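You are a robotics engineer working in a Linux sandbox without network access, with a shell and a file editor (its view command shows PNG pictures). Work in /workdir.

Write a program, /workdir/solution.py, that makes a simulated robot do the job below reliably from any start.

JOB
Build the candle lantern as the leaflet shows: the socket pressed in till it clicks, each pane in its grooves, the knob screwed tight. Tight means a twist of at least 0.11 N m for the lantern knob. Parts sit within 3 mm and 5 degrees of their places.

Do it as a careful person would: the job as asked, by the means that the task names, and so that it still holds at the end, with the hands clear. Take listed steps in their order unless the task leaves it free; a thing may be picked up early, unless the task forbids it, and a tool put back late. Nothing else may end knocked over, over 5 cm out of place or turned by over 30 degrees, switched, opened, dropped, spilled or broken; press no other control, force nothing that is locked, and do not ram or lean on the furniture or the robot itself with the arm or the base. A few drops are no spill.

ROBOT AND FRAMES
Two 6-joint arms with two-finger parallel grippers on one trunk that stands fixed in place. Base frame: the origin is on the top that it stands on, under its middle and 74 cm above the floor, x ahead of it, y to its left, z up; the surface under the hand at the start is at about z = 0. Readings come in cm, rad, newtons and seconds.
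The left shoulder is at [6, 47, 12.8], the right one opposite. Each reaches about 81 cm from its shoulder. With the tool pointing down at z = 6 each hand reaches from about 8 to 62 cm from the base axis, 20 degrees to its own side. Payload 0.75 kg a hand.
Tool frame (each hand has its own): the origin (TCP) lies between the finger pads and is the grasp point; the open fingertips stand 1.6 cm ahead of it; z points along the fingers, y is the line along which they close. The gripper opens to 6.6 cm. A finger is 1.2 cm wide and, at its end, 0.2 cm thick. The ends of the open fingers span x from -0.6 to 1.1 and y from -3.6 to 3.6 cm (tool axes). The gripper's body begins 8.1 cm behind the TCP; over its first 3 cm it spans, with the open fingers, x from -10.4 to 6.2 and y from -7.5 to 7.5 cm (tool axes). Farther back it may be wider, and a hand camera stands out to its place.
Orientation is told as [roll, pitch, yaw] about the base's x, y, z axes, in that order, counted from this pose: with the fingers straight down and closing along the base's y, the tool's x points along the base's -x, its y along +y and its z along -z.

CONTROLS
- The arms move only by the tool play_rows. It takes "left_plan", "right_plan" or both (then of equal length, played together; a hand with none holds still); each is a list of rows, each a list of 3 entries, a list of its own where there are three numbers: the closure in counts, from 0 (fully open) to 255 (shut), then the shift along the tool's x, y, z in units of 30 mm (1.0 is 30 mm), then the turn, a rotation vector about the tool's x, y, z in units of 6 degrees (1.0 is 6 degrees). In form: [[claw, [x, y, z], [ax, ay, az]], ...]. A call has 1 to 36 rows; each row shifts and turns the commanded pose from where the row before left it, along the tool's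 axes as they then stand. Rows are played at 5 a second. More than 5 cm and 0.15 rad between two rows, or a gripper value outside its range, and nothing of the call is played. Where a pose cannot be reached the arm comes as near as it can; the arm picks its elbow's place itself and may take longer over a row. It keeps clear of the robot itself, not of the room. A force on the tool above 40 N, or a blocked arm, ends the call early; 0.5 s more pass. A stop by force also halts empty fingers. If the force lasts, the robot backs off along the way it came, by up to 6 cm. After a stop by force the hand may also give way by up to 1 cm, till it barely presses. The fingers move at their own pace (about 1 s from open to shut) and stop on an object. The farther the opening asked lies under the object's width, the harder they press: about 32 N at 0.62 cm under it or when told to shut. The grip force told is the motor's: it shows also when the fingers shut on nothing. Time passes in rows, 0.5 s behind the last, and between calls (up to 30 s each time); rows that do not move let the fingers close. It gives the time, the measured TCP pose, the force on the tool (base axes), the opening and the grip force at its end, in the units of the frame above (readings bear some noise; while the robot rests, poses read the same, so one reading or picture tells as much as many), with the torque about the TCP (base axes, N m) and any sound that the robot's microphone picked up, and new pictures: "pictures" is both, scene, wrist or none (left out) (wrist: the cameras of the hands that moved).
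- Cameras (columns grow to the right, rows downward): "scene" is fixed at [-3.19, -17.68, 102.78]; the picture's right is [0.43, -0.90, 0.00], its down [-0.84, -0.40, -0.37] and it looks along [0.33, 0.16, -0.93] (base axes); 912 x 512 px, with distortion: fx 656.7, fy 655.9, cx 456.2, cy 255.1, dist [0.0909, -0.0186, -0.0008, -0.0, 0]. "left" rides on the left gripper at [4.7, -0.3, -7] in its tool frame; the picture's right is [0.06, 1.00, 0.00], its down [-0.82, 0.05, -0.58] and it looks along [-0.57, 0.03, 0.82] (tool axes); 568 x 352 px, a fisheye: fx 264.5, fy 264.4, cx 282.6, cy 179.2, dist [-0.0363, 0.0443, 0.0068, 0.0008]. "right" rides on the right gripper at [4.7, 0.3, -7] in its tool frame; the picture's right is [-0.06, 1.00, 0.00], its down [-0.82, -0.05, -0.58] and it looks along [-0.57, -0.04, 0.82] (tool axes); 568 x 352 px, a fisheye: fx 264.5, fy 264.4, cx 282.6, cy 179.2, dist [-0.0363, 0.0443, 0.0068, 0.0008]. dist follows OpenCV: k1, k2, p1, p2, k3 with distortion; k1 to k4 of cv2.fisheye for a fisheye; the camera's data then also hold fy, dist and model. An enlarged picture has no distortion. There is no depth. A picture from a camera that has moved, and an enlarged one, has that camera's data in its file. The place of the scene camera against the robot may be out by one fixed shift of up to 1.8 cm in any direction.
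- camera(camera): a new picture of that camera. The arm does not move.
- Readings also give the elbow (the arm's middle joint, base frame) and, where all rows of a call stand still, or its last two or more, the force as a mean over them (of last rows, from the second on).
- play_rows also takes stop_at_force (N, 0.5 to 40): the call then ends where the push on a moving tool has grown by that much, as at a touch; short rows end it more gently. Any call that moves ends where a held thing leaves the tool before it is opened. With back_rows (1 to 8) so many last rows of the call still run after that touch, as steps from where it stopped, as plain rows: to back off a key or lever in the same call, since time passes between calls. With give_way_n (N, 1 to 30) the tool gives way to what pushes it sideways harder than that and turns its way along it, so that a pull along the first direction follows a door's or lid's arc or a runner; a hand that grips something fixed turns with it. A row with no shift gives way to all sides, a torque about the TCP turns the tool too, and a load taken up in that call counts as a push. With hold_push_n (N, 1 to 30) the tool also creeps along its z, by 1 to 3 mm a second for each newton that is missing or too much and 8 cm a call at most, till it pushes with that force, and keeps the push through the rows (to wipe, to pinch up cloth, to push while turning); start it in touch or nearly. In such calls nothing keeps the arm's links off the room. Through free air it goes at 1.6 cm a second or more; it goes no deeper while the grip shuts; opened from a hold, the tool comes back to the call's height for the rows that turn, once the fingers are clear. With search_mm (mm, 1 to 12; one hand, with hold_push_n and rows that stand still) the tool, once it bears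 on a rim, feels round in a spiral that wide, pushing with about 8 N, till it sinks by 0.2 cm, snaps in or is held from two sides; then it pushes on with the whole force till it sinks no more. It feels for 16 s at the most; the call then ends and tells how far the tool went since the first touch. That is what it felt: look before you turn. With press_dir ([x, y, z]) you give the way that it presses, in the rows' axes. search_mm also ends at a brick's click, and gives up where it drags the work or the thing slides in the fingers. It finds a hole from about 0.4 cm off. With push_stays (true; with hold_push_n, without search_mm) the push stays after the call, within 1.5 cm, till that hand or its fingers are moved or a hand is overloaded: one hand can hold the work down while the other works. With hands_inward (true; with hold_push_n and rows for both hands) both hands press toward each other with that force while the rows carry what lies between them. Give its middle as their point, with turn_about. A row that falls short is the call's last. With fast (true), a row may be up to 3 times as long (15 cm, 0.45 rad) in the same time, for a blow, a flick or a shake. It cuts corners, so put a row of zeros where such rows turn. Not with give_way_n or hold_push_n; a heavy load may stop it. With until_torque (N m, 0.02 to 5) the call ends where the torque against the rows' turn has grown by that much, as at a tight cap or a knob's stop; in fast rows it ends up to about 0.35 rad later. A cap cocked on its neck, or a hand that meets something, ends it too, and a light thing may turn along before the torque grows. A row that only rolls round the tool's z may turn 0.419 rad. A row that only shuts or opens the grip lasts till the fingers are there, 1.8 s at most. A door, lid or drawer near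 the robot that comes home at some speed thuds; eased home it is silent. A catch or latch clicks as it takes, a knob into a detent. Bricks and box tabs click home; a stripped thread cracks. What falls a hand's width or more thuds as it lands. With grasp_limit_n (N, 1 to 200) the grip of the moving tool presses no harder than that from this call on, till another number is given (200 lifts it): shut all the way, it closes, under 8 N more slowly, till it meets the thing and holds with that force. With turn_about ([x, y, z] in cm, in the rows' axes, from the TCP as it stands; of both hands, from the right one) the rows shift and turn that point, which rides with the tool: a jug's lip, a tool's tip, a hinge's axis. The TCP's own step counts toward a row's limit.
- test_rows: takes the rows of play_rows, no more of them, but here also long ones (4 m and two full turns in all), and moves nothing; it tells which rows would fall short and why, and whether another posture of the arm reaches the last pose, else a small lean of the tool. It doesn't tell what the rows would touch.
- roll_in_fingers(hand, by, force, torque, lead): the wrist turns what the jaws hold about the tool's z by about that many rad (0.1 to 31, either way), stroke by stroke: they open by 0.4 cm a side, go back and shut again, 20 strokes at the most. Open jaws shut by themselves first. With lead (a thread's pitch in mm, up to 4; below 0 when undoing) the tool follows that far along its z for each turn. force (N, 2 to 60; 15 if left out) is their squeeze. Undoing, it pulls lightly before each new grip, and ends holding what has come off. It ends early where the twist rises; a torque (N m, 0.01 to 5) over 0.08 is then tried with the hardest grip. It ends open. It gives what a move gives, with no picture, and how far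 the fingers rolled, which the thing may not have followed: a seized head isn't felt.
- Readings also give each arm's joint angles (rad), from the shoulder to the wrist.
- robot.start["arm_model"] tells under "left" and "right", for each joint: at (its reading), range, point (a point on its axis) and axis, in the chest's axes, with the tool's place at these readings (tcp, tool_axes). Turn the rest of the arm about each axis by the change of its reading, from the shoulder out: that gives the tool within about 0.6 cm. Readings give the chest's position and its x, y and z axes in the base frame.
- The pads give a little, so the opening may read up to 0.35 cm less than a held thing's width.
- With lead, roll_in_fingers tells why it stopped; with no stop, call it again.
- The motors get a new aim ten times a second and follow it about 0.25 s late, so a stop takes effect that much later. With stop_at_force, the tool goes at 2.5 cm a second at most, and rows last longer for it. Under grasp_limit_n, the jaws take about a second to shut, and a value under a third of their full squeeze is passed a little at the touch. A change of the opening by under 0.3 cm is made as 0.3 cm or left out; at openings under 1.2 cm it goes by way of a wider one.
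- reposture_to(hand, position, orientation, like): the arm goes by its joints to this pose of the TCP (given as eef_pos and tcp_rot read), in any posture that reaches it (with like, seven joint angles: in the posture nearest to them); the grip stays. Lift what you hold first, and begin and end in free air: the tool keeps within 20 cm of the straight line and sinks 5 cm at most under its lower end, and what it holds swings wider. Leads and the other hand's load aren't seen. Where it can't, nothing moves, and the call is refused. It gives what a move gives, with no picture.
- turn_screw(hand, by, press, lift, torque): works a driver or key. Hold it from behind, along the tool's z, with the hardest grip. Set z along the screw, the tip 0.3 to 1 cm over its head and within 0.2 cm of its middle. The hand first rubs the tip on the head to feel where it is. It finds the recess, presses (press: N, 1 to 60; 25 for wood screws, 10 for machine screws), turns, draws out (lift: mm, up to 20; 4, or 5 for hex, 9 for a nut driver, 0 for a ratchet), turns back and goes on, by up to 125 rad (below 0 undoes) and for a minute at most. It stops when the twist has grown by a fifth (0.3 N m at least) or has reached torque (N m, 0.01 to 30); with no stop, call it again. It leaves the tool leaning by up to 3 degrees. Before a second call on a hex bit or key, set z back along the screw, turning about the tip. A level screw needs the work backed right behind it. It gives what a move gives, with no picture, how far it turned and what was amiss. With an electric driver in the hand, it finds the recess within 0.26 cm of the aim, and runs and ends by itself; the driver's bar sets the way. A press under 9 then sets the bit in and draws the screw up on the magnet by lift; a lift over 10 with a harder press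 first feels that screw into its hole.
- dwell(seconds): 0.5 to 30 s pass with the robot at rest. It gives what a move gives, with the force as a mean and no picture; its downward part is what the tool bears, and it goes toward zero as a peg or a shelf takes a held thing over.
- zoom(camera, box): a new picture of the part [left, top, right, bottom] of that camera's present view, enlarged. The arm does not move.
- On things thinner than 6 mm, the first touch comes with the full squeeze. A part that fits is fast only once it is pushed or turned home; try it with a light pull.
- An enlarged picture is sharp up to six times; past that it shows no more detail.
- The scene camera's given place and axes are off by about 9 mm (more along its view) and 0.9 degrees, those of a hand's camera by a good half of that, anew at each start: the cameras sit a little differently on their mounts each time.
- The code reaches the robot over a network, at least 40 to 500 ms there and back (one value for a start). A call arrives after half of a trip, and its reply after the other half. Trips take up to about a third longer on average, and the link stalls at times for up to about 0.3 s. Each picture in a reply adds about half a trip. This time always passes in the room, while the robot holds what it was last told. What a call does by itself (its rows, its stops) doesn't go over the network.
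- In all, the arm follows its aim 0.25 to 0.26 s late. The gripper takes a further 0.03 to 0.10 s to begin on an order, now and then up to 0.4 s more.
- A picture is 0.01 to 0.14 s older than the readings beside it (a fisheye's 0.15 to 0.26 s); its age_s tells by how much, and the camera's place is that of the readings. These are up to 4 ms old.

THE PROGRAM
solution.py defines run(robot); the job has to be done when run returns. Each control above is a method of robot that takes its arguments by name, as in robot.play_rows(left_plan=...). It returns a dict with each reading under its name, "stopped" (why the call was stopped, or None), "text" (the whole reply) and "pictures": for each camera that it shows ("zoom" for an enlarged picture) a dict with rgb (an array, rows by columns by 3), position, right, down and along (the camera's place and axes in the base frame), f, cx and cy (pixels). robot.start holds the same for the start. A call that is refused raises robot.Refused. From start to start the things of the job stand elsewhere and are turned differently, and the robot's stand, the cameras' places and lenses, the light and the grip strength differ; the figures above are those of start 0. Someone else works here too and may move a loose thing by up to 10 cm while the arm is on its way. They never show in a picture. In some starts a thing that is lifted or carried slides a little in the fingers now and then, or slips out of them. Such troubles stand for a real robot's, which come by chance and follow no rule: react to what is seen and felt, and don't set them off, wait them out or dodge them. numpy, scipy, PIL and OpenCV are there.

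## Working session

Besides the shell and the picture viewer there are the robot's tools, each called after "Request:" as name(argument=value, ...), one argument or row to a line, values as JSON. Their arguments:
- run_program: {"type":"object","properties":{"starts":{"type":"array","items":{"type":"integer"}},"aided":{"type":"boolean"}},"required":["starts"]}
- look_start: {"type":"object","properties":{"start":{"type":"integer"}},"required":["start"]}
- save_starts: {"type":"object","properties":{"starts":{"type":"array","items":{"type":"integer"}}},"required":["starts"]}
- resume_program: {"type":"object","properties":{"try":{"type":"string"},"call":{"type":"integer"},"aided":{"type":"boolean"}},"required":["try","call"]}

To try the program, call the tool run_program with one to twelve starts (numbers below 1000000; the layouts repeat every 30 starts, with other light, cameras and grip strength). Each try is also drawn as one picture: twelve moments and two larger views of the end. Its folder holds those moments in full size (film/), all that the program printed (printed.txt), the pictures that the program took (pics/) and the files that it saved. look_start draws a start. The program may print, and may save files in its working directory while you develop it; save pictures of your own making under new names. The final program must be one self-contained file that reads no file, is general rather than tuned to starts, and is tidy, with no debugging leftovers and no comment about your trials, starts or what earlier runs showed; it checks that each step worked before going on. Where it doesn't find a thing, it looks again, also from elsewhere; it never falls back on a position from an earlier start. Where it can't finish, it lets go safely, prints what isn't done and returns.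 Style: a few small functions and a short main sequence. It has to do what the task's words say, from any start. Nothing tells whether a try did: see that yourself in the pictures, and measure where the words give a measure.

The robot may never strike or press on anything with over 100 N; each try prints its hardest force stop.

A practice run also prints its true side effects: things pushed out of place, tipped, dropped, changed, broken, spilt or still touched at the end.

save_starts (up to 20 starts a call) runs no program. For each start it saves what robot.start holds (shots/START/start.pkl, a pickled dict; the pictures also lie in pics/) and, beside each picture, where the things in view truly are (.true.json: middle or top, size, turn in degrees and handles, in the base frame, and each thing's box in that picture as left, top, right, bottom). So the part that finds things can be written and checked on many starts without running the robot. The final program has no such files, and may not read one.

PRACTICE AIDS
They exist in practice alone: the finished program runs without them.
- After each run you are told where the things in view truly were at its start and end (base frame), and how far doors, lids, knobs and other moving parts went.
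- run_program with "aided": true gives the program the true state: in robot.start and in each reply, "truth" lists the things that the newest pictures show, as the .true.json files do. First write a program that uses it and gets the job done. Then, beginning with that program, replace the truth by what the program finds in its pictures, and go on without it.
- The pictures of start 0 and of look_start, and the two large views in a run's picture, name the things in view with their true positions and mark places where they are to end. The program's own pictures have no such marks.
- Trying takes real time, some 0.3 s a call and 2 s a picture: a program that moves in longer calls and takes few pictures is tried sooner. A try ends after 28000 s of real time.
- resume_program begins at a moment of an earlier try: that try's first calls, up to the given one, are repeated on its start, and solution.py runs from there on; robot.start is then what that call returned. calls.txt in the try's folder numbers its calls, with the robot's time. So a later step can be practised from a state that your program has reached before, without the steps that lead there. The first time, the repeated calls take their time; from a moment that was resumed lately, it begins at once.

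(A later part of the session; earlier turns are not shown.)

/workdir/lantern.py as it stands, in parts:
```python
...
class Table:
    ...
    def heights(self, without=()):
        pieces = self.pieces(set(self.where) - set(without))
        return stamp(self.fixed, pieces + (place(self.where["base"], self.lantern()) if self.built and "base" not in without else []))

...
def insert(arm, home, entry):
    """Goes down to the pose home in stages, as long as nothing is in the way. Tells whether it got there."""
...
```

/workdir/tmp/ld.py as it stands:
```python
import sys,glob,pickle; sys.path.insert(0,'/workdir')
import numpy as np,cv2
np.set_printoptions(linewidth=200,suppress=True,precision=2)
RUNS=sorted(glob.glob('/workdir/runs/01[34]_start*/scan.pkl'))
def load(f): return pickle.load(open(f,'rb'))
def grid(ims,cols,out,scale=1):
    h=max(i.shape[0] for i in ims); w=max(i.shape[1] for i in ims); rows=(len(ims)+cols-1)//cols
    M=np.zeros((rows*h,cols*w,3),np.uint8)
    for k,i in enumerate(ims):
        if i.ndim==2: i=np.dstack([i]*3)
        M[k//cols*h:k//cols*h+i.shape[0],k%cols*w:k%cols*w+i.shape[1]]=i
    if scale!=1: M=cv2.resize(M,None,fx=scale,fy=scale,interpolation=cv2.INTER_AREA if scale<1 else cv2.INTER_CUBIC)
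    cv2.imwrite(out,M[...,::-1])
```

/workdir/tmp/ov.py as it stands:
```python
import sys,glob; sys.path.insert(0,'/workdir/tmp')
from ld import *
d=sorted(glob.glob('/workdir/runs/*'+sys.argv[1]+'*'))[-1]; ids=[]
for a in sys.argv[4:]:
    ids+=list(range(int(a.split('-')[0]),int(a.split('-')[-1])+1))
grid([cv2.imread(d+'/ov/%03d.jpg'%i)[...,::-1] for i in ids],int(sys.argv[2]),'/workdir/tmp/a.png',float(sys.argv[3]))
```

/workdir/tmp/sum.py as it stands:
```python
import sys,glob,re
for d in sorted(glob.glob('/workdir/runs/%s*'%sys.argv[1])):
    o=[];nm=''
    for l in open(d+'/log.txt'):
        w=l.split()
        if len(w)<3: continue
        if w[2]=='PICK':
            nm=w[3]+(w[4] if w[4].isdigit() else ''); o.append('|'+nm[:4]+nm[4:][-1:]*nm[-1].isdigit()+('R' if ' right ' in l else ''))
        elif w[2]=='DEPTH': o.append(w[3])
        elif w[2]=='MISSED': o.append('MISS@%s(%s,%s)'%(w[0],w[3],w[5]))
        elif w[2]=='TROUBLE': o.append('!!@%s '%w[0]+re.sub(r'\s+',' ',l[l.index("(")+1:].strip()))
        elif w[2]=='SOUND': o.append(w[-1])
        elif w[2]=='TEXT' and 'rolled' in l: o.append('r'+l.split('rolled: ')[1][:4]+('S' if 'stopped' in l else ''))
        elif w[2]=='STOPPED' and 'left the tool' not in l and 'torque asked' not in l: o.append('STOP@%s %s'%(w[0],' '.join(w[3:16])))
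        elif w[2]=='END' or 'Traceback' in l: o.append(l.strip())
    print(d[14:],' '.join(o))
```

Request:
run_program(
  starts=[61,62,63,64,65,66,67,68],
)

```text
start 61: the program ran to its end; ended at 1356 s after 565 calls; force stops 0; side effects: none; picture: runs/034_start61/film.png
truly, at the start (base frame, cm): lantern base middle [48.2, -49.7, 1.1], turned -88.0 degrees; votive candle middle [39.0, -6.4, 2.9], turned 11.0 degrees; grooved post middle [25.5, 18.9, 5.5], turned 90.0 degrees; amber pane middle [38.5, 18.8, 4.4], turned 0.0 degrees; grooved post middle [25.5, 14.3, 5.5], turned 90.0 degrees; amber pane middle [38.5, 14.4, 4.4], turned 0.0 degrees; grooved post middle [25.5, 9.7, 5.5], turned 90.0 degrees; amber pane middle [38.5, 9.8, 4.4], turned 0.0 degrees; grooved post middle [25.5, 5.1, 5.5], turned 90.0 degrees; amber pane middle [38.5, 5.0, 4.4], turned 0.0 degrees; crown frame middle [32.9, -21.3, 0.9], turned -152.0 degrees; lantern roof middle [21.4, -59.9, 3.4], turned 9.0 degrees; copper cowl middle [19.5, -24.2, 0.8], turned -115.0 degrees; candle socket middle [23.7, -6.0, 1.3], turned -11.0 degrees; lantern knob middle [16.4, -14.4, 1.2], turned 37.0 degrees; lantern leaflet middle [60.1, -15.7, 13.3], turned -86.0 degrees
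truly, at the end (base frame, cm): lantern base middle [13.3, 16.7, 1.1], turned -127.0 degrees; votive candle middle [13.3, 16.7, 4.3], turned 129.0 degrees; grooved post middle [14.1, 11.1, 6.0], turned 53.0 degrees; amber pane middle [10.9, 13.4, 6.1], turned -37.0 degrees; grooved post middle [18.9, 17.5, 6.0], turned 143.0 degrees; amber pane middle [16.5, 14.2, 6.1], turned -127.0 degrees; grooved post middle [12.5, 22.3, 6.0], turned -127.0 degrees; amber pane middle [15.7, 19.9, 6.1], turned -37.0 degrees; grooved post middle [7.7, 15.9, 6.0], turned -37.0 degrees; amber pane middle [10.1, 19.0, 6.1], turned -127.0 degrees; crown frame middle [13.3, 16.6, 11.1], turned 143.0 degrees; lantern roof middle [12.3, 12.9, 15.4], turned -48.0 degrees; copper cowl middle [12.2, 13.0, 17.2], turned 125.0 degrees; candle socket middle [13.3, 16.7, 2.3], turned -74.0 degrees; lantern knob middle [12.3, 12.9, 19.1], turned -116.0 degrees
socket: the socket is not where it was
knob: the knob is not where it was
Stopped: the knob did not come tight. Not done: 
The hand is not parked: the hand is empty.

start 62: the program ran to its end; ended at 1229 s after 525 calls; force stops 0; side effects: none; picture: runs/034_start62/film.png
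truly, at the start (base frame, cm): lantern base middle [13.4, -10.7, 1.1], turned -26.0 degrees; votive candle middle [14.3, 15.8, 2.9], turned 174.0 degrees; grooved post middle [20.5, 28.9, 5.5], turned 90.0 degrees; amber pane middle [33.5, 28.8, 4.4], turned 0.0 degrees; grooved post middle [20.5, 24.3, 5.5], turned 90.0 degrees; amber pane middle [33.5, 24.4, 4.4], turned 0.0 degrees; grooved post middle [20.5, 19.7, 5.5], turned 90.0 degrees; amber pane middle [33.5, 19.8, 4.4], turned 0.0 degrees; grooved post middle [20.5, 15.1, 5.5], turned 90.0 degrees; amber pane middle [33.5, 15.0, 4.4], turned 0.0 degrees; crown frame middle [26.3, -31.1, 0.9], turned 89.0 degrees; lantern roof middle [24.2, -52.2, 3.4], turned 75.0 degrees; copper cowl middle [30.0, 1.3, 0.8], turned -170.0 degrees; candle socket middle [21.2, 9.4, 1.3], turned 129.0 degrees; lantern knob middle [31.5, -11.3, 1.2], turned -145.0 degrees; lantern leaflet middle [50.9, -8.5, 13.3], turned -93.0 degrees
truly, at the end (base frame, cm): lantern base middle [49.1, 36.9, 1.1], turned 31.0 degrees; votive candle middle [49.1, 36.9, 4.3], turned 176.0 degrees; grooved post middle [43.6, 38.3, 6.0], turned -60.0 degrees; amber pane middle [47.1, 40.4, 6.1], turned 30.0 degrees; grooved post middle [47.7, 31.4, 6.0], turned 29.0 degrees; amber pane middle [45.6, 34.9, 6.1], turned -60.0 degrees; grooved post middle [54.6, 35.5, 6.0], turned 120.0 degrees; amber pane middle [51.1, 33.4, 6.1], turned -150.0 degrees; crown frame middle [49.1, 36.9, 11.1], turned -150.0 degrees; lantern roof middle [49.1, 36.9, 14.7], turned -60.0 degrees; copper cowl middle [49.1, 37.0, 16.5], turned 117.0 degrees; candle socket middle [49.1, 36.9, 2.3], turned -179.0 degrees; lantern knob middle [49.1, 36.9, 18.4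], turned -81.0 degrees; wick bridge middle [29.5, 54.0, 0.8], turned -90.0 degrees; pouring pan middle [21.5, 54.0, 1.1], turned -90.0 degrees; thumb nut middle [37.0, 56.0, 0.8], turned -90.0 degrees
base: the fingers landed on something
socket: a part slipped from the fingers
roof: a part slipped from the fingers
The lantern is built.

start 63: the program ran to its end; ended at 1093 s after 471 calls; force stops 0; side effects: none; picture: runs/034_start63/film.png
truly, at the start (base frame, cm): lantern base middle [30.7, -12.0, 1.1], turned 115.0 degrees; votive candle middle [33.2, 38.6, 2.9], turned -40.0 degrees; grooved post middle [20.5, 33.9, 5.5], turned 90.0 degrees; amber pane middle [33.5, 33.8, 4.4], turned 0.0 degrees; grooved post middle [20.5, 29.3, 5.5], turned 90.0 degrees; amber pane middle [33.5, 29.4, 4.4], turned 0.0 degrees; grooved post middle [20.5, 24.7, 5.5], turned 90.0 degrees; amber pane middle [33.5, 24.8, 4.4], turned 0.0 degrees; grooved post middle [20.5, 20.1, 5.5], turned 90.0 degrees; amber pane middle [33.5, 20.0, 4.4], turned 0.0 degrees; crown frame middle [11.4, -14.1, 0.9], turned -41.0 degrees; lantern roof middle [24.4, -38.7, 3.4], turned -85.0 degrees; copper cowl middle [33.5, -28.5, 0.8], turned 96.0 degrees; candle socket middle [24.0, 4.3, 1.3], turned -17.0 degrees; lantern knob middle [9.3, -32.8, 1.2], turned 13.0 degrees; lantern leaflet middle [55.3, -6.4, 13.3], turned -90.0 degrees
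truly, at the end (base frame, cm): lantern base middle [6.6, 20.0, 1.1], turned 48.0 degrees; grooved post middle [6.9, 14.3, 6.0], turned 48.0 degrees; grooved post middle [12.2, 20.3, 6.0], turned 137.0 degrees; amber pane middle [9.5, 17.3, 6.1], turned -132.0 degrees; grooved post middle [6.3, 25.6, 6.0], turned -133.0 degrees; amber pane middle [9.3, 22.9, 6.1], turned -42.0 degrees; grooved post middle [0.9, 19.7, 6.0], turned -42.0 degrees; amber pane middle [3.6, 22.6, 6.1], turned -132.0 degrees; crown frame middle [6.5, 19.9, 11.1], turned -42.0 degrees; lantern roof middle [6.5, 19.9, 14.7], turned -41.0 degrees; copper cowl middle [6.5, 20.0, 16.5], turned 127.0 degrees; candle socket middle [6.6, 20.0, 2.3], turned -32.0 degrees; lantern knob middle [6.5, 19.9, 18.4], turned -22.0 degrees; wick bridge middle [29.5, 59.0, 0.8], turned -90.0 degrees; pouring pan middle [21.5, 59.0, 1.1], turned -90.0 degrees; thumb nut middle [37.0, 61.0, 0.8], turned -90.0 degrees
The lantern is built.

start 64: the program ran to its end; ended at 1103 s after 529 calls; force stops 0; side effects: none; picture: runs/034_start64/film.png
truly, at the start (base frame, cm): lantern base middle [22.2, -14.4, 1.1], turned 99.0 degrees; votive candle middle [34.4, -3.2, 2.9], turned 43.0 degrees; grooved post middle [20.5, 18.9, 5.5], turned 90.0 degrees; amber pane middle [33.5, 18.8, 4.4], turned 0.0 degrees; grooved post middle [20.5, 14.3, 5.5], turned 90.0 degrees; amber pane middle [33.5, 14.4, 4.4], turned 0.0 degrees; grooved post middle [20.5, 9.7, 5.5], turned 90.0 degrees; amber pane middle [33.5, 9.8, 4.4], turned 0.0 degrees; grooved post middle [20.5, 5.1, 5.5], turned 90.0 degrees; amber pane middle [33.5, 5.0, 4.4], turned 0.0 degrees; crown frame middle [-0.7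, -27.3, 0.9], turned 57.0 degrees; lantern roof middle [27.7, -54.4, 3.4], turned -14.0 degrees; copper cowl middle [39.5, -21.3, 0.8], turned -54.0 degrees; candle socket middle [41.7, 8.0, 1.3], turned -90.0 degrees; lantern knob middle [34.2, -34.0, 1.2], turned 46.0 degrees; lantern leaflet middle [56.2, -18.9, 13.3], turned -85.0 degrees
truly, at the end (base frame, cm): lantern base middle [49.5, 30.5, 1.1], turned -32.0 degrees; votive candle middle [49.5, 30.5, 4.3], turned 145.0 degrees; grooved post middle [44.0, 29.2, 6.0], turned -32.0 degrees; amber pane middle [46.1, 32.6, 6.1], turned 58.0 degrees; grooved post middle [50.8, 25.0, 6.0], turned 59.0 degrees; amber pane middle [47.3, 27.1, 6.1], turned -32.0 degrees; grooved post middle [55.1, 31.8, 6.0], turned 148.0 degrees; amber pane middle [53.0, 28.5, 6.1], turned -122.0 degrees; grooved post middle [48.2, 36.0, 6.0], turned -122.0 degrees; amber pane middle [33.5, 5.1, 4.4], turned 0.0 degrees; crown frame middle [-0.7, -27.3, 0.9], turned 57.0 degrees; lantern roof middle [27.7, -54.4, 3.4], turned -14.0 degrees; copper cowl middle [39.5, -21.3, 0.8], turned -54.0 degrees; candle socket middle [49.5, 30.5, 2.3], turned 103.0 degrees; lantern knob middle [34.2, -34.0, 1.2], turned 46.0 degrees; thumb nut middle [37.0, 53.0, 0.8], turned -90.0 degrees
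pane 2: the pane 2 is not where it was
pane 3: the pane 3 is not where it was
pane 3: the lantern is not seen
pane 3: the lantern is not seen
pane 3: the pane 3 does not go in
pane 3: the pane 3 does not go in
pane 4: the lantern is not seen
pane 4: the lantern is not seen
pane 4: the lantern is not seen
pane 4: the lantern is not seen
pane 4: the lantern is not seen
pane 4: the lantern is not seen
Stopped: the lantern is not seen. Not done: pane 4, crown, roof, cowl, knob

start 65: the program ran to its end; ended at 1046 s after 479 calls; force stops 0; side effects: none; picture: runs/034_start65/film.png
truly, at the start (base frame, cm): lantern base middle [18.6, -13.2, 1.1], turned -173.0 degrees; votive candle middle [27.8, 34.6, 2.9], turned 137.0 degrees; grooved post middle [25.5, 28.9, 5.5], turned 90.0 degrees; amber pane middle [38.5, 28.8, 4.4], turned 0.0 degrees; grooved post middle [25.5, 24.3, 5.5], turned 90.0 degrees; amber pane middle [38.5, 24.4, 4.4], turned 0.0 degrees; grooved post middle [25.5, 19.7, 5.5], turned 90.0 degrees; amber pane middle [38.5, 19.8, 4.4], turned 0.0 degrees; grooved post middle [25.5, 15.1, 5.5], turned 90.0 degrees; amber pane middle [38.5, 15.0, 4.4], turned 0.0 degrees; crown frame middle [33.8, -37.8, 0.9], turned 157.0 degrees; lantern roof middle [58.5, -35.1, 3.4], turned 93.0 degrees; copper cowl middle [37.0, -16.7, 0.8], turned 6.0 degrees; candle socket middle [41.2, -2.3, 1.3], turned -170.0 degrees; lantern knob middle [21.3, -26.8, 1.2], turned 92.0 degrees; lantern leaflet middle [57.5, 0.4, 13.3], turned -89.0 degrees
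truly, at the end (base frame, cm): lantern base middle [11.8, 17.6, 1.1], turned 148.0 degrees; grooved post middle [13.1, 12.0, 6.0], turned 57.0 degrees; amber pane middle [9.7, 14.2, 6.1], turned -33.0 degrees; grooved post middle [17.4, 18.8, 6.0], turned 147.0 degrees; amber pane middle [15.2, 15.4, 6.1], turned -123.0 degrees; grooved post middle [10.6, 23.1, 6.0], turned -122.0 degrees; amber pane middle [14.0, 20.9, 6.1], turned -33.0 degrees; grooved post middle [6.3, 16.3, 6.0], turned -34.0 degrees; amber pane middle [8.5, 19.7, 6.1], turned -123.0 degrees; crown frame middle [11.9, 17.6, 11.1], turned 147.0 degrees; lantern roof middle [11.9, 17.5, 14.7], turned 58.0 degrees; copper cowl middle [12.0, 17.5, 16.5], turned 3.0 degrees; candle socket middle [11.8, 17.6, 2.3], turned -143.0 degrees; lantern knob middle [11.9, 17.5, 18.4], turned 65.0 degrees; pouring pan middle [26.5, 54.0, 1.1], turned -90.0 degrees; wick bridge middle [34.5, 54.0, 0.8], turned -90.0 degrees
The lantern is built.

start 66: the program ran to its end; ended at 1397 s after 529 calls; force stops 0; side effects: none; picture: runs/034_start66/film.png
truly, at the start (base frame, cm): lantern base middle [34.8, -6.7, 1.1], turned -54.0 degrees; votive candle middle [11.0, -9.4, 2.9], turned -94.0 degrees; grooved post middle [20.5, 28.9, 5.5], turned 90.0 degrees; amber pane middle [33.5, 28.8, 4.4], turned 0.0 degrees; grooved post middle [20.5, 24.3, 5.5], turned 90.0 degrees; amber pane middle [33.5, 24.4, 4.4], turned 0.0 degrees; grooved post middle [20.5, 19.7, 5.5], turned 90.0 degrees; amber pane middle [33.5, 19.8, 4.4], turned 0.0 degrees; grooved post middle [20.5, 15.1, 5.5], turned 90.0 degrees; amber pane middle [33.5, 15.0, 4.4], turned 0.0 degrees; crown frame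 middle [21.2, -31.5, 0.9], turned -102.0 degrees; lantern roof middle [28.0, -50.0, 3.4], turned -52.0 degrees; copper cowl middle [21.5, -2.3, 0.8], turned 29.0 degrees; candle socket middle [21.7, -13.4, 1.3], turned -38.0 degrees; lantern knob middle [38.8, -32.8, 1.2], turned -135.0 degrees; lantern leaflet middle [54.6, -10.6, 13.3], turned -92.0 degrees
truly, at the end (base frame, cm): lantern base middle [48.9, 37.2, 1.1], turned -64.0 degrees; votive candle middle [48.9, 37.2, 4.3], turned -36.0 degrees; grooved post middle [54.3, 35.3, 6.0], turned 116.0 degrees; amber pane middle [50.6, 33.6, 6.1], turned 25.0 degrees; grooved post middle [50.8, 42.6, 6.0], turned -155.0 degrees; amber pane middle [52.6, 38.9, 6.1], turned -65.0 degrees; grooved post middle [43.5, 39.1, 6.0], turned -65.0 degrees; amber pane middle [47.2, 40.8, 6.1], turned 25.0 degrees; grooved post middle [47.0, 31.9, 6.0], turned 25.0 degrees; amber pane middle [45.3, 35.5, 6.1], turned -64.0 degrees; crown frame middle [48.9, 37.2, 11.1], turned -65.0 degrees; lantern roof middle [49.0, 37.2, 14.7], turned -155.0 degrees; copper cowl middle [48.9, 37.2, 16.5], turned 46.0 degrees; candle socket middle [48.9, 37.2, 2.3], turned 13.0 degrees; lantern knob middle [49.0, 37.2, 18.4], turned -16.0 degrees; wick bridge middle [29.5, 54.0, 0.8], turned -90.0 degrees
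socket: the socket is not where it was
The lantern is built.

start 67: the program ran to its end; ended at 1275 s after 743 calls; force stops 0; side effects: none; picture: runs/034_start67/film.png
truly, at the start (base frame, cm): lantern base middle [15.8, -21.0, 1.1], turned -107.0 degrees; votive candle middle [29.6, -5.2, 2.9], turned 155.0 degrees; grooved post middle [25.5, 13.9, 5.5], turned 90.0 degrees; amber pane middle [38.5, 13.8, 4.4], turned 0.0 degrees; grooved post middle [25.5, 9.3, 5.5], turned 90.0 degrees; amber pane middle [38.5, 9.4, 4.4], turned 0.0 degrees; grooved post middle [25.5, 4.7, 5.5], turned 90.0 degrees; amber pane middle [38.5, 4.8, 4.4], turned 0.0 degrees; grooved post middle [25.5, 0.1, 5.5], turned 90.0 degrees; amber pane middle [38.5, 0.0, 4.4], turned 0.0 degrees; crown frame middle [22.5, -39.7, 0.9], turned 31.0 degrees; lantern roof middle [39.4, -53.7, 3.4], turned 19.0 degrees; copper cowl middle [31.9, -19.4, 0.8], turned 154.0 degrees; candle socket middle [14.6, 14.8, 1.3], turned 97.0 degrees; lantern knob middle [55.4, -52.0, 1.2], turned 21.0 degrees; lantern leaflet middle [61.0, -19.5, 13.3], turned -86.0 degrees
truly, at the end (base frame, cm): lantern base middle [45.1, 30.0, 1.1], turned 99.0 degrees; votive candle middle [45.1, 29.9, 4.3], turned 165.0 degrees; grooved post middle [41.5, 25.3, 6.0], turned 9.0 degrees; amber pane middle [40.8, 29.3, 6.1], turned 100.0 degrees; grooved post middle [50.0, 26.7, 6.0], turned 99.0 degrees; amber pane middle [45.7, 26.0, 6.1], turned 9.0 degrees; grooved post middle [48.7, 34.6, 6.0], turned -171.0 degrees; amber pane middle [49.4, 30.6, 6.1], turned 99.0 degrees; grooved post middle [40.1, 33.3, 6.2], turned -81.0 degrees; amber pane middle [44.6, 34.0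, 8.5], turned -161.0 degrees; crown frame middle [14.9, -6.2, 0.9], turned 30.0 degrees; lantern roof middle [39.4, -53.7, 3.4], turned 19.0 degrees; copper cowl middle [31.9, -19.4, 0.8], turned 154.0 degrees; candle socket middle [45.1, 30.0, 2.3], turned 135.0 degrees; lantern knob middle [55.4, -52.0, 1.2], turned 21.0 degrees; mould base middle [30.5, 67.0, 7.6], turned -90.0 degrees
pane 1: the lantern is not seen
pane 1: the lantern is not seen
pane 1: the lantern is not seen
pane 1: the pane 1 does not go in
pane 4: the pane 4 does not go in
pane 4: the pane 4 does not go in
pane 4: the pane 4 does not go in
pane 4: the pane 4 does not go in
pane 4: the pane 4 does not go in
crown: the lantern is not seen
crown: the lantern is not seen
crown: the lantern is not seen
crown: the lantern is not seen
crown: the lantern is not seen
crown: the lantern is not seen
Stopped: the lantern is not seen. Not done: crown, roof, cowl, knob

start 68: the program ran to its end; ended at 1402 s after 535 calls; force stops 0; side effects: none; picture: runs/034_start68/film.png
truly, at the start (base frame, cm): lantern base middle [30.3, -16.0, 1.1], turned 107.0 degrees; votive candle middle [26.2, -3.4, 2.9], turned 102.0 degrees; grooved post middle [20.5, 18.9, 5.5], turned 90.0 degrees; amber pane middle [33.5, 18.8, 4.4], turned 0.0 degrees; grooved post middle [20.5, 14.3, 5.5], turned 90.0 degrees; amber pane middle [33.5, 14.4, 4.4], turned 0.0 degrees; grooved post middle [20.5, 9.7, 5.5], turned 90.0 degrees; amber pane middle [33.5, 9.8, 4.4], turned 0.0 degrees; grooved post middle [20.5, 5.1, 5.5], turned 90.0 degrees; amber pane middle [33.5, 5.0, 4.4], turned 0.0 degrees; crown frame middle [25.1, -32.1, 0.9], turned 174.0 degrees; lantern roof middle [21.5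, -57.0, 3.4], turned 122.0 degrees; copper cowl middle [37.0, -49.2, 0.8], turned 107.0 degrees; candle socket middle [13.1, -16.7, 1.3], turned -62.0 degrees; lantern knob middle [11.0, -23.0, 1.2], turned 7.0 degrees; lantern leaflet middle [56.1, -25.7, 13.3], turned -89.0 degrees
truly, at the end (base frame, cm): lantern base middle [46.1, 29.8, 1.1], turned 107.0 degrees; votive candle middle [46.1, 29.8, 4.3], turned -165.0 degrees; grooved post middle [51.1, 27.1, 6.0], turned 107.0 degrees; amber pane middle [47.3, 25.9, 6.1], turned 16.0 degrees; grooved post middle [48.8, 34.8, 6.0], turned -164.0 degrees; amber pane middle [50.0, 30.9, 6.1], turned -74.0 degrees; grooved post middle [41.1, 32.4, 6.0], turned -74.0 degrees; amber pane middle [45.0, 33.6, 6.1], turned 16.0 degrees; grooved post middle [43.5, 24.8, 6.0], turned 17.0 degrees; amber pane middle [42.3, 28.6, 6.1], turned -74.0 degrees; crown frame middle [46.1, 29.8, 11.1], turned 106.0 degrees; lantern roof middle [46.2, 29.8, 14.7], turned -73.0 degrees; copper cowl middle [46.1, 29.8, 16.5], turned -163.0 degrees; candle socket middle [46.1, 29.8, 2.3], turned 18.0 degrees; lantern knob middle [46.2, 29.8, 18.4], turned 66.0 degrees; thumb nut middle [37.0, 53.0, 0.8], turned -90.0 degrees
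base: the base is not where it was
The lantern is built.
```

```bash
cd /workdir; python tmp/sum.py 034
```

```text
034_start61 |sockR |baseR |base |sockR !!@92 'the socket is not where it was') right [ 27.31 -10.08 8.41] 6.59 |sockR |sock snap -0.21 |candR |cand -0.28 |post1 -0.10 |post2 -0.11 |post3 -0.15 |post4 -0.14 |pane1 -0.36 |pane2 -0.09 |pane3 -0.08 |pane4 -0.03 |crowR |crow 0.34 |roofR |roof 0.15 |cowlR |cowl 0.21 |knobR !!@520 'the knob is not where it was') right [ 15.96 -14.16 7.31] 6.55 |knobR |knob -0.09 r18.3 r15.7 r15.7 STOP@563 roll_in_fingers the grip shut on nothing r3.14S 565 1356 END real 1436 cpu 29
034_start62 |base !!@49 'the fingers landed on something') left [15.36 -7.53 3.43] 4.9 |base |sockR !!@78 'a part slipped from the fingers') right [21.39 9.71 5. ] 0.0 |sockR |sock MISS@117(0.77,0.15) 0.24 snap |cand -0.29 |post1 -0.12 |post2 -0.16 |post3 -0.09 |post4 -0.08 |pane1 -0.25 |pane2 -0.18 |pane3 -0.12 |pane4 MISS@344(8.67,0.20) MISS@351(8.64,0.17) -0.13 |crowR |crow -0.04 |roofR thud !!@415 'a part slipped from the fingers') right [ 22.22 -37.25 18.25] 0.0 |roofR |roof -0.07 |cowl 0.23 |knobR |knob -0.07 r15.1 r9.42 r14.1 r0.48S 525 1228 END real 1270 cpu 27
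034_start63 |sock |crowR |baseR |base |sock snap -0.14 |cand -0.23 |post1 -0.11 |post2 -0.12 |post3 -0.12 |post4 -0.12 |pane1 -0.08 |pane2 0.03 |pane3 -0.03 |pane4 -0.03 |crowR |crow -0.19 |roofR |roof 0.01 |cowlR |cowl 0.14 |knobR |knob -0.11 r18.3 r15.7 r3.97S 471 1093 END real 1149 cpu 27
034_start64 |baseR |base |sock 0.24 snap |candR |cand -0.30 |post1 -0.14 |post2 -0.05 |post3 -0.11 |post4 -0.13 |pane1 -0.09 |pane2 !!@275 'the pane 2 is not where it was') left [33.28 16.08 14.11] 6.54 |pane2 -0.42 |pane3 !!@305 'the pane 3 is not where it was') left [33.08 11.67 13.88] 6.59 |pane3 MISS@328(8.58,0.28) MISS@338(8.55,0.24) MISS@345(4.69,0.63) !!@348 'the lantern is not seen') left [45.56 25.93 19.28] 0.17 MISS@360(4.56,0.42) MISS@372(4.65,0.60) !!@375 'the lantern is not seen') left [47.14 26.02 18.94] 0.17 MISS@388(4.60,0.53) MISS@399(4.59,0.52) MISS@410(4.67,0.56) MISS@418(2.75,1.09) !!@419 'the pane 3 does not go in') left [49.6 26.4 19.55] 0.17 MISS@430(6.68,0.40) MISS@439(4.90,0.28) MISS@449(4.67,0.27) MISS@463(2.70,0.36) !!@464 'the pane 3 does not go in') left [49.7 26.63 19.85] 0.17 MISS@477(2.81,0.27) 0.44 |pane4 !!@504 'the lantern is not seen') left [53.29 34.76 20.26] 0.17 !!@508 'the lantern is not seen') left [53.7 34.72 20.26] 0.17 !!@512 'the lantern is not seen') left [53. 34.71 20.51] 0.17 !!@516 'the lantern is not seen') left [53.41 34.42 20.43] 0.17 !!@520 'the lantern is not seen') left [53.41 34.7 20.42] 0.17 529 1102 END real 1082 cpu 25
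034_start65 |baseR |base |sockR |sock snap -0.05 |cand -0.27 |post1 -0.02 |post2 -0.12 |post3 -0.13 |post4 -0.12 |pane1 -0.17 |pane2 -0.06 |pane3 -0.14 |pane4 -0.06 |crowR |crow -0.08 |roofR |roof -0.03 |cowlR |cowl 0.22 |knobR |knob -0.06 r18.3 r15.7 r4.13S 479 1046 END real 1156 cpu 26
034_start66 |base |sockR !!@60 'the socket is not where it was') right [ 21.44 -12.69 4.61] 6.19 |sockR |sock 0.25 snap |candR |cand -0.27 |post1 -0.07 |post2 -0.10 |post3 MISS@209(0.94,0.32) -0.13 |post4 -0.11 |pane1 -0.07 |pane2 -0.02 |pane3 -0.06 |pane4 -0.11 |cowl |crowR |crow -0.05 |cowl |roofR |roof -0.06 |cowl 0.19 |knobR |knob -0.16 r15.1 r5.42 r5.89 r10.4 r1.93S 529 1397 END real 1574 cpu 28
034_start67 |baseR |base |sock 0.28 snap |candR |cand -0.30 |post1 -0.07 |post2 MISS@181(0.86,0.04) -0.09 |post3 -0.18 |post4 -0.14 |pane1 MISS@256(6.61,0.37) MISS@266(4.55,0.36) !!@269 'the lantern is not seen') left [44.03 26.08 19.07] 0.18 MISS@282(4.62,0.39) !!@285 'the lantern is not seen') left [43.07 26.71 19.19] 0.18 MISS@299(2.55,0.52) MISS@309(2.57,0.49) !!@312 'the lantern is not seen') left [42.03 28.49 19.02] 0.18 MISS@327(6.63,0.29) MISS@340(4.71,0.41) MISS@348(4.58,0.28) MISS@359(4.59,0.28) !!@360 'the pane 1 does not go in') left [41.35 29.15 19.47] 0.18 MISS@370(4.58,0.28) -0.04 |pane2 MISS@404(8.46,0.06) -0.02 |pane3 -0.05 |pane4 MISS@461(6.79,0.43) MISS@470(6.73,0.31) MISS@478(6.62,0.30) MISS@485(4.76,0.26) !!@486 'the pane 4 does not go in') left [45.47 33.62 19.87] 0.18 MISS@496(4.64,0.40) MISS@506(4.64,0.42) MISS@518(4.62,0.36) MISS@526(4.56,0.40) !!@527 'the pane 4 does not go in') left [45.52 33.71 19.77] 0.18 MISS@540(4.68,0.42) MISS@548(4.70,0.39) MISS@558(4.70,0.43) MISS@570(4.64,0.42) !!@571 'the pane 4 does not go in') left [45.4 33.8 19.68] 0.18 MISS@584(4.65,0.29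) MISS@593(4.58,0.39) MISS@600(4.56,0.44) MISS@610(4.69,0.46) !!@611 'the pane 4 does not go in') left [45.57 33.65 19.6 ] 0.18 MISS@623(4.73,0.50) MISS@636(2.65,0.47) MISS@653(2.62,0.49) MISS@665(2.61,0.60) !!@666 'the pane 4 does not go in') left [44.93 33.83 19.73] 0.18 -0.05 |crowR |crow !!@712 'the lantern is not seen') left [46.28 25.15 15.01] 2.87 !!@718 'the lantern is not seen') left [43.89 30.97 14.38] 2.87 !!@724 'the lantern is not seen') left [44.04 30.35 14.62] 2.87 !!@728 'the lantern is not seen') left [44.3 24.84 15.74] 2.87 !!@734 'the lantern is not seen') left [44.29 30.18 14.56] 2.87 743 1274 END real 1395 cpu 30
034_start68 |sockR |baseR !!@63 'the base is not where it was') right [ 31.7 -19.78 4.19] 4.9 |baseR |base |sockR |sock 0.27 snap |cand -0.29 |post1 -0.13 |post2 -0.10 |post3 -0.10 |post4 -0.08 |pane1 MISS@280(8.66,0.12) -0.12 |pane2 -0.03 |pane3 -0.08 |pane4 -0.09 |crowR |crow -0.10 |roofR |roof 0.03 |cowlR |cowl 0.17 |knobR |knob -0.07 r4.11 r10.7 r12.3 r12.3 r0.08S 535 1402 END real 1473 cpu 26
```

```bash
cd /workdir
sed -n '/PICK pane 1/,/TROUBLE/p' runs/034_start67/log.txt | grep -v -E "SAVED" | cut -c1-175 | sed 's/  */ /g' | head -42; sed -n '/PICK pane 2/,/PICK pane 3/p' runs/034_start68/log.txt | grep -E "push|sink|lean|inspect" | cut -c1-175 | sed 's/  */ /g' | tail -12
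```

```text
237 448 PICK pane 1 left [39.74 14.52 0.5 ]
241 460 fit#43 measure pane 1 p [39.23 13.33 -0.07] d [-0.51 -1.19 -0.57] [-1.84 0.05 0.74] match 0.64 seen 1.00 f 615 (568, 568)
243 464 land left n 1 miss 0.086 dz -0.08
244 465 push left miss [-0. 0.01 0.02] F [1.2, -0.9, 2.0]
245 466 grip left 0.2 32.9 [39.56 13.64 7.5 ]
248 474 fit#44 inspect pane 1 p [-0.05 0.03 0.03] d [-0.05 0.03 0.03] [ 0.08 -0.41 -0.22] match 0.89 seen 0.63 f 443 (568, 568)
249 474 fit#45 sight p [47.85 27.5 -0.13] d [ 0.24 -0.2 -0.1 ] [-0.34 -0.24 -0.12] match 0.97 seen 0.97 f 407 (568, 568)
249 474 lean left [3.06 0.02]
250 476 land left n 1 miss 0.071 dz 0.07
251 476 fit#46 sight p [47.69 27.67 -0.08] d [-0.07 0.05 0.06] [ 0.02 -0.05 0.01] match 0.96 seen 0.89 f 450 (568, 568)
251 476 lean left [3.1 0.05]
254 482 land left n 3 miss 0.061 dz 0.07
255 484 sink dz 0.19 F [3.6, -2.1, 9.5]
256 486 push left miss [ 0.07 -0.27 0.51] F [1.1, -2.2, 6.3]
256 486 MISSED 6.61 off 0.37
257 488 push left miss [-0.1 -0.1 0.12] F [-5.3, 1.8, -2.5]
259 489 fit#47 sight p [47.72 27.65 -0.11] d [ 0.04 -0.01 -0.02] [ 0.01 -0.09 -0.12] match 0.97 seen 0.89 f 455 (568, 568)
259 489 lean left [3.15 0.12]
263 497 land left n 4 miss 0.058 dz 0.01
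264 499 sink dz -0.05 F [1.1, -1.3, 1.4]
265 500 push left miss [ 0.05 -0.2 0.36] F [1.9, -1.6, 8.5]
266 502 push left miss [ 0.04 -0.28 0.45] F [0.8, -2.8, 6.8]
266 502 MISSED 4.55 off 0.36
267 504 push left miss [-0.03 0.07 -0.02] F [0.4, 1.0, -2.8]
269 506 fit#48 sight p [47.27 27.91 -0.13] d [-0.41 0.26 -0.01] [ 0.08 0.07 -0.15] match 0.22 seen 0.89 f 456 (568, 568)
269 506 TROUBLE pane 1 Trouble('the lantern is not seen') left [44.03 26.08 19.07] 0.18
305 628 push left miss [ 0.04 0.13 -0.09] F [0.2, -0.7, 2.3]
309 638 fit#52 inspect pane 2 p [-0.08 0. -0.01] d [-0.08 0. -0.01] [-0.33 0.23 -0.2 ] match 0.83 seen 0.70 f 488 (568, 568)
310 638 lean left [-0.55 1.53]
312 641 lean left [-0.53 1.53]
314 645 sink dz -0.20 F [7.6, -2.0, 0.1]
315 647 push left miss [-0.02 0.04 -0.19] F [1.5, -1.0, 0.6]
316 649 push left miss [-0.03 0.12 -0.05] F [0.7, -0.1, 1.2]
317 651 push left miss [ 0.02 0.06 -0.08] F [1.6, -0.2, 1.7]
318 653 push left miss [0.11 0.06 0.47] F [-1.0, 1.2, 13.1]
```

```bash
cd /workdir && python - <<'EOF'
import sys,glob,pickle; sys.path.insert(0,'tmp')
from ld import *
ims=[cv2.imread('runs/034_start67/ov/%03d.jpg'%i)[...,::-1] for i in (43,44,46,47,48)]
from lantern import *
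import lantern as m
hs=[]
for s in (62,64,67,68):
    t=pickle.load(open('runs/034_start%d/state_socket.pkl'%s,'rb'))
    h=t.heights(); im=cv2.applyColorMap(np.uint8(np.clip(h*9+(h>0)*30,0,255)),cv2.COLORMAP_JET)[...,::-1].copy(); im[h==0]=255
    hs.append(im[::-1,::-1])
grid(hs,2,'/workdir/tmp/b.png'); ims.append(cv2.imread('tmp/b.png')[...,::-1])
grid(ims,3,'/workdir/tmp/a.png',.95)
EOF
```

```text
(no output)
```

View /workdir/tmp/a.png

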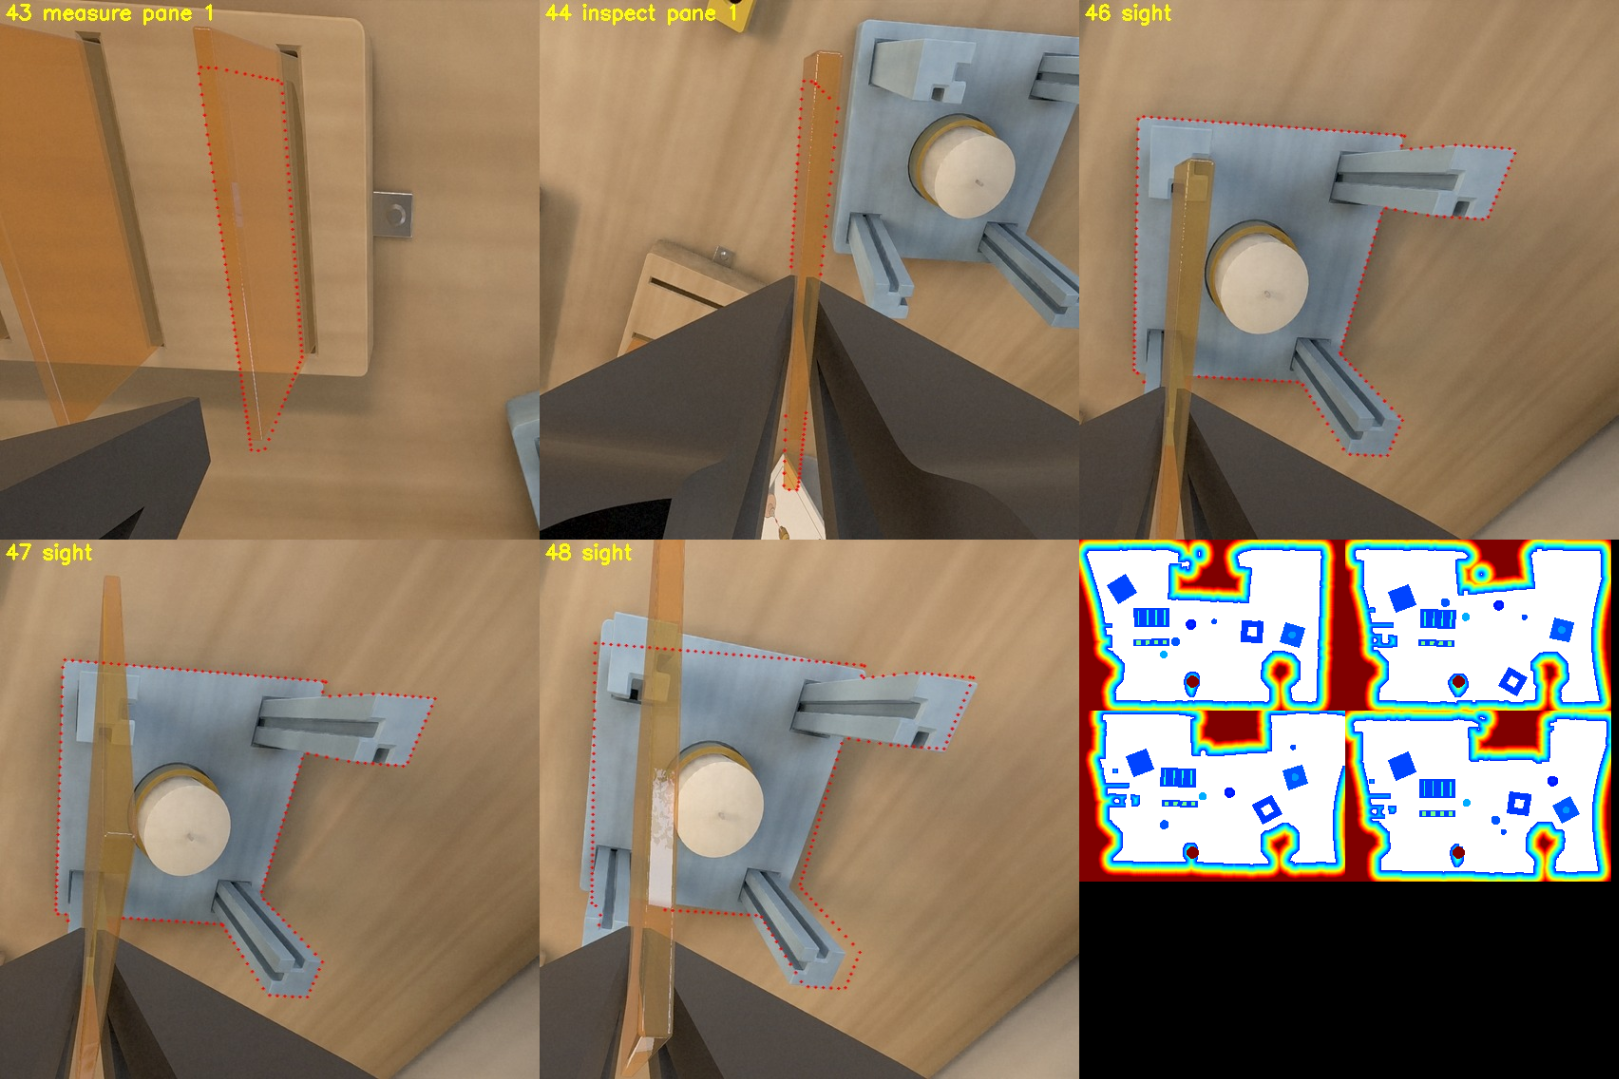

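```bash
cd /workdir
sed -n '/PICK crown left/,$p' runs/034_start61/log.txt | grep -E "fit.*(sight|inspect)|sink|push|DEPTH|TEXT|PICK.*left" | cut -c1-175 | sed 's/  */ /g' | grep -A8 -E "inspect" | grep -v PICK | head -40; ls runs/034_start61/film | tail -3
```

```text
419 847 fit#67 inspect crown p [-0.09 -0.01 -0.09] d [-0.09 -0.01 -0.09] [-0.35 0.27 0.01] match 0.71 seen 0.67 f 194 (568, 568)
420 847 fit#68 sight p [12.6 17.38 -0.03] d [-0.05 0.35 -0.11] [ 0.42 -0.18 0.4 ] match 0.79 seen 0.48 f 350 (568, 568)
422 849 fit#69 sight p [12.55 16.87 -0.01] d [-0. -0.4 0.02] [-0.04 0.07 -0.16] match 0.63 seen 0.30 f 366 (568, 568)
428 861 sink dz 0.30 F [0.7, -1.7, 10.1]
429 863 push left miss [ 0.14 -0.29 0.84] F [0.0, -1.0, 18.5]
429 863 DEPTH 0.34 off 0.38
439 884 push right miss [0.06 0.01 0.19] F [-0.3, -0.2, 2.3]
440 885 push right miss [0.04 0. 0.16] F [-0.4, 0.4, 2.6]
444 896 push right miss [0.14 0.05 0.66] F [1.0, -2.5, 15.9]
--
461 932 fit#74 inspect roof p [ 0.1 -0.02 0.05] d [ 0.1 -0.02 0.05] [-1.52 -0.38 0. ] match 0.94 seen 0.83 f 304 (568, 568)
462 932 fit#75 sight p [13.24 16.47 0.48] d [ 0.67 -0.41 0.49] [ 1.52 0.42 -3.34] match 0.78 seen 0.59 f 233 (568, 568)
464 934 fit#76 sight p [13.02 16.28 0.47] d [-0.34 0.31 -0.02] [-0. -0.05 0.37] match 0.85 seen 0.42 f 318 (568, 568)
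470 946 sink dz 0.44 F [-0.7, 0.6, 9.3]
471 947 push left miss [ 0.03 -0.23 0.65] F [-1.2, 0.3, 14.3]
471 947 DEPTH 0.15 off 0.36
483 971 push right miss [-0. -0.02 -0.12] F [0.6, -0.1, 2.6]
484 972 push right miss [0.11 0.11 0.13] F [0.2, 1.1, -3.6]
488 981 push right miss [0.2 0.13 0.81] F [-1.4, -4.0, 16.2]
--
504 1013 fit#81 inspect cowl p [ 0.06 0. -0. ] d [ 0.06 0. -0. ] [-0.66 -0.44 0.11] match 0.70 seen 0.72 f 740 (568, 568)
505 1013 fit#82 sight p [13.48 15.71 0.79] d [ 0.47 -0.57 0.31] [-1.5 -1.63 1.15] match 0.98 seen 0.72 f 440 (568, 568)
507 1016 fit#83 sight p [12.85 15.96 0.69] d [ 0.02 -0.32 0.02] [ 0. 0.04 -0.04] match 0.95 seen 0.75 f 404 (568, 568)
513 1028 sink dz 0.10 F [0.5, -0.8, 1.5]
514 1030 push left miss [ 0.04 -0.19 0.71] F [1.4, 0.5, 16.5]
514 1030 DEPTH 0.21 off 0.26
522 1048 push right miss [0.01 0.04 0.19] F [-1.3, 1.1, -2.6]
532 1061 push right miss [ 0.06 -0.03 -0.01] F [-0.2, -0.2, 1.4]
536 1070 push right miss [0.1 0.22 0.73] F [-0.5, -5.2, 14.2]
--
551 1103 fit#89 inspect knob p [-0.02 0.02 0.04] d [-0.02 0.02 0.04] [-0.13 0.7 -0.01] match 0.59 seen 0.72 f 1001 (568, 568)
552 1103 fit#90 sight p [12.79 16.21 0.65] d [-0.07 0.25 -0.04] [-0.33 0.13 -0.23] match 0.98 seen 0.80 f 443 (568, 568)
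554 1105 fit#91 sight p [12.95 15.98 0.65] d [ 0.1 -0.36 -0.01] [0.01 0.01 0.1 ] match 0.95 seen 0.72 f 410 (568, 568)
558 1114 sink dz 0.49 F [-0.7, -1.5, 13.1]
559 1115 push left miss [ 0.04 -0.22 0.41] F [1.2, 0.6, 11.5]
559 1115 DEPTH -0.09 off 0.26
560 1180 TEXT roll_in_fingers fingers rolled: 18.326 | strokes: 7
561 1251 TEXT roll_in_fingers fingers rolled: 15.708 | strokes: 6
562 1316 TEXT roll_in_fingers fingers rolled: 15.708 | strokes: 6
09_963s.png
10_1180s.png
11_1356s.png
```

```bash
cd /workdir && python tmp/ov.py 034_start61 3 0.9 65 67 69 75 76 82
```

```text
(no output)
```

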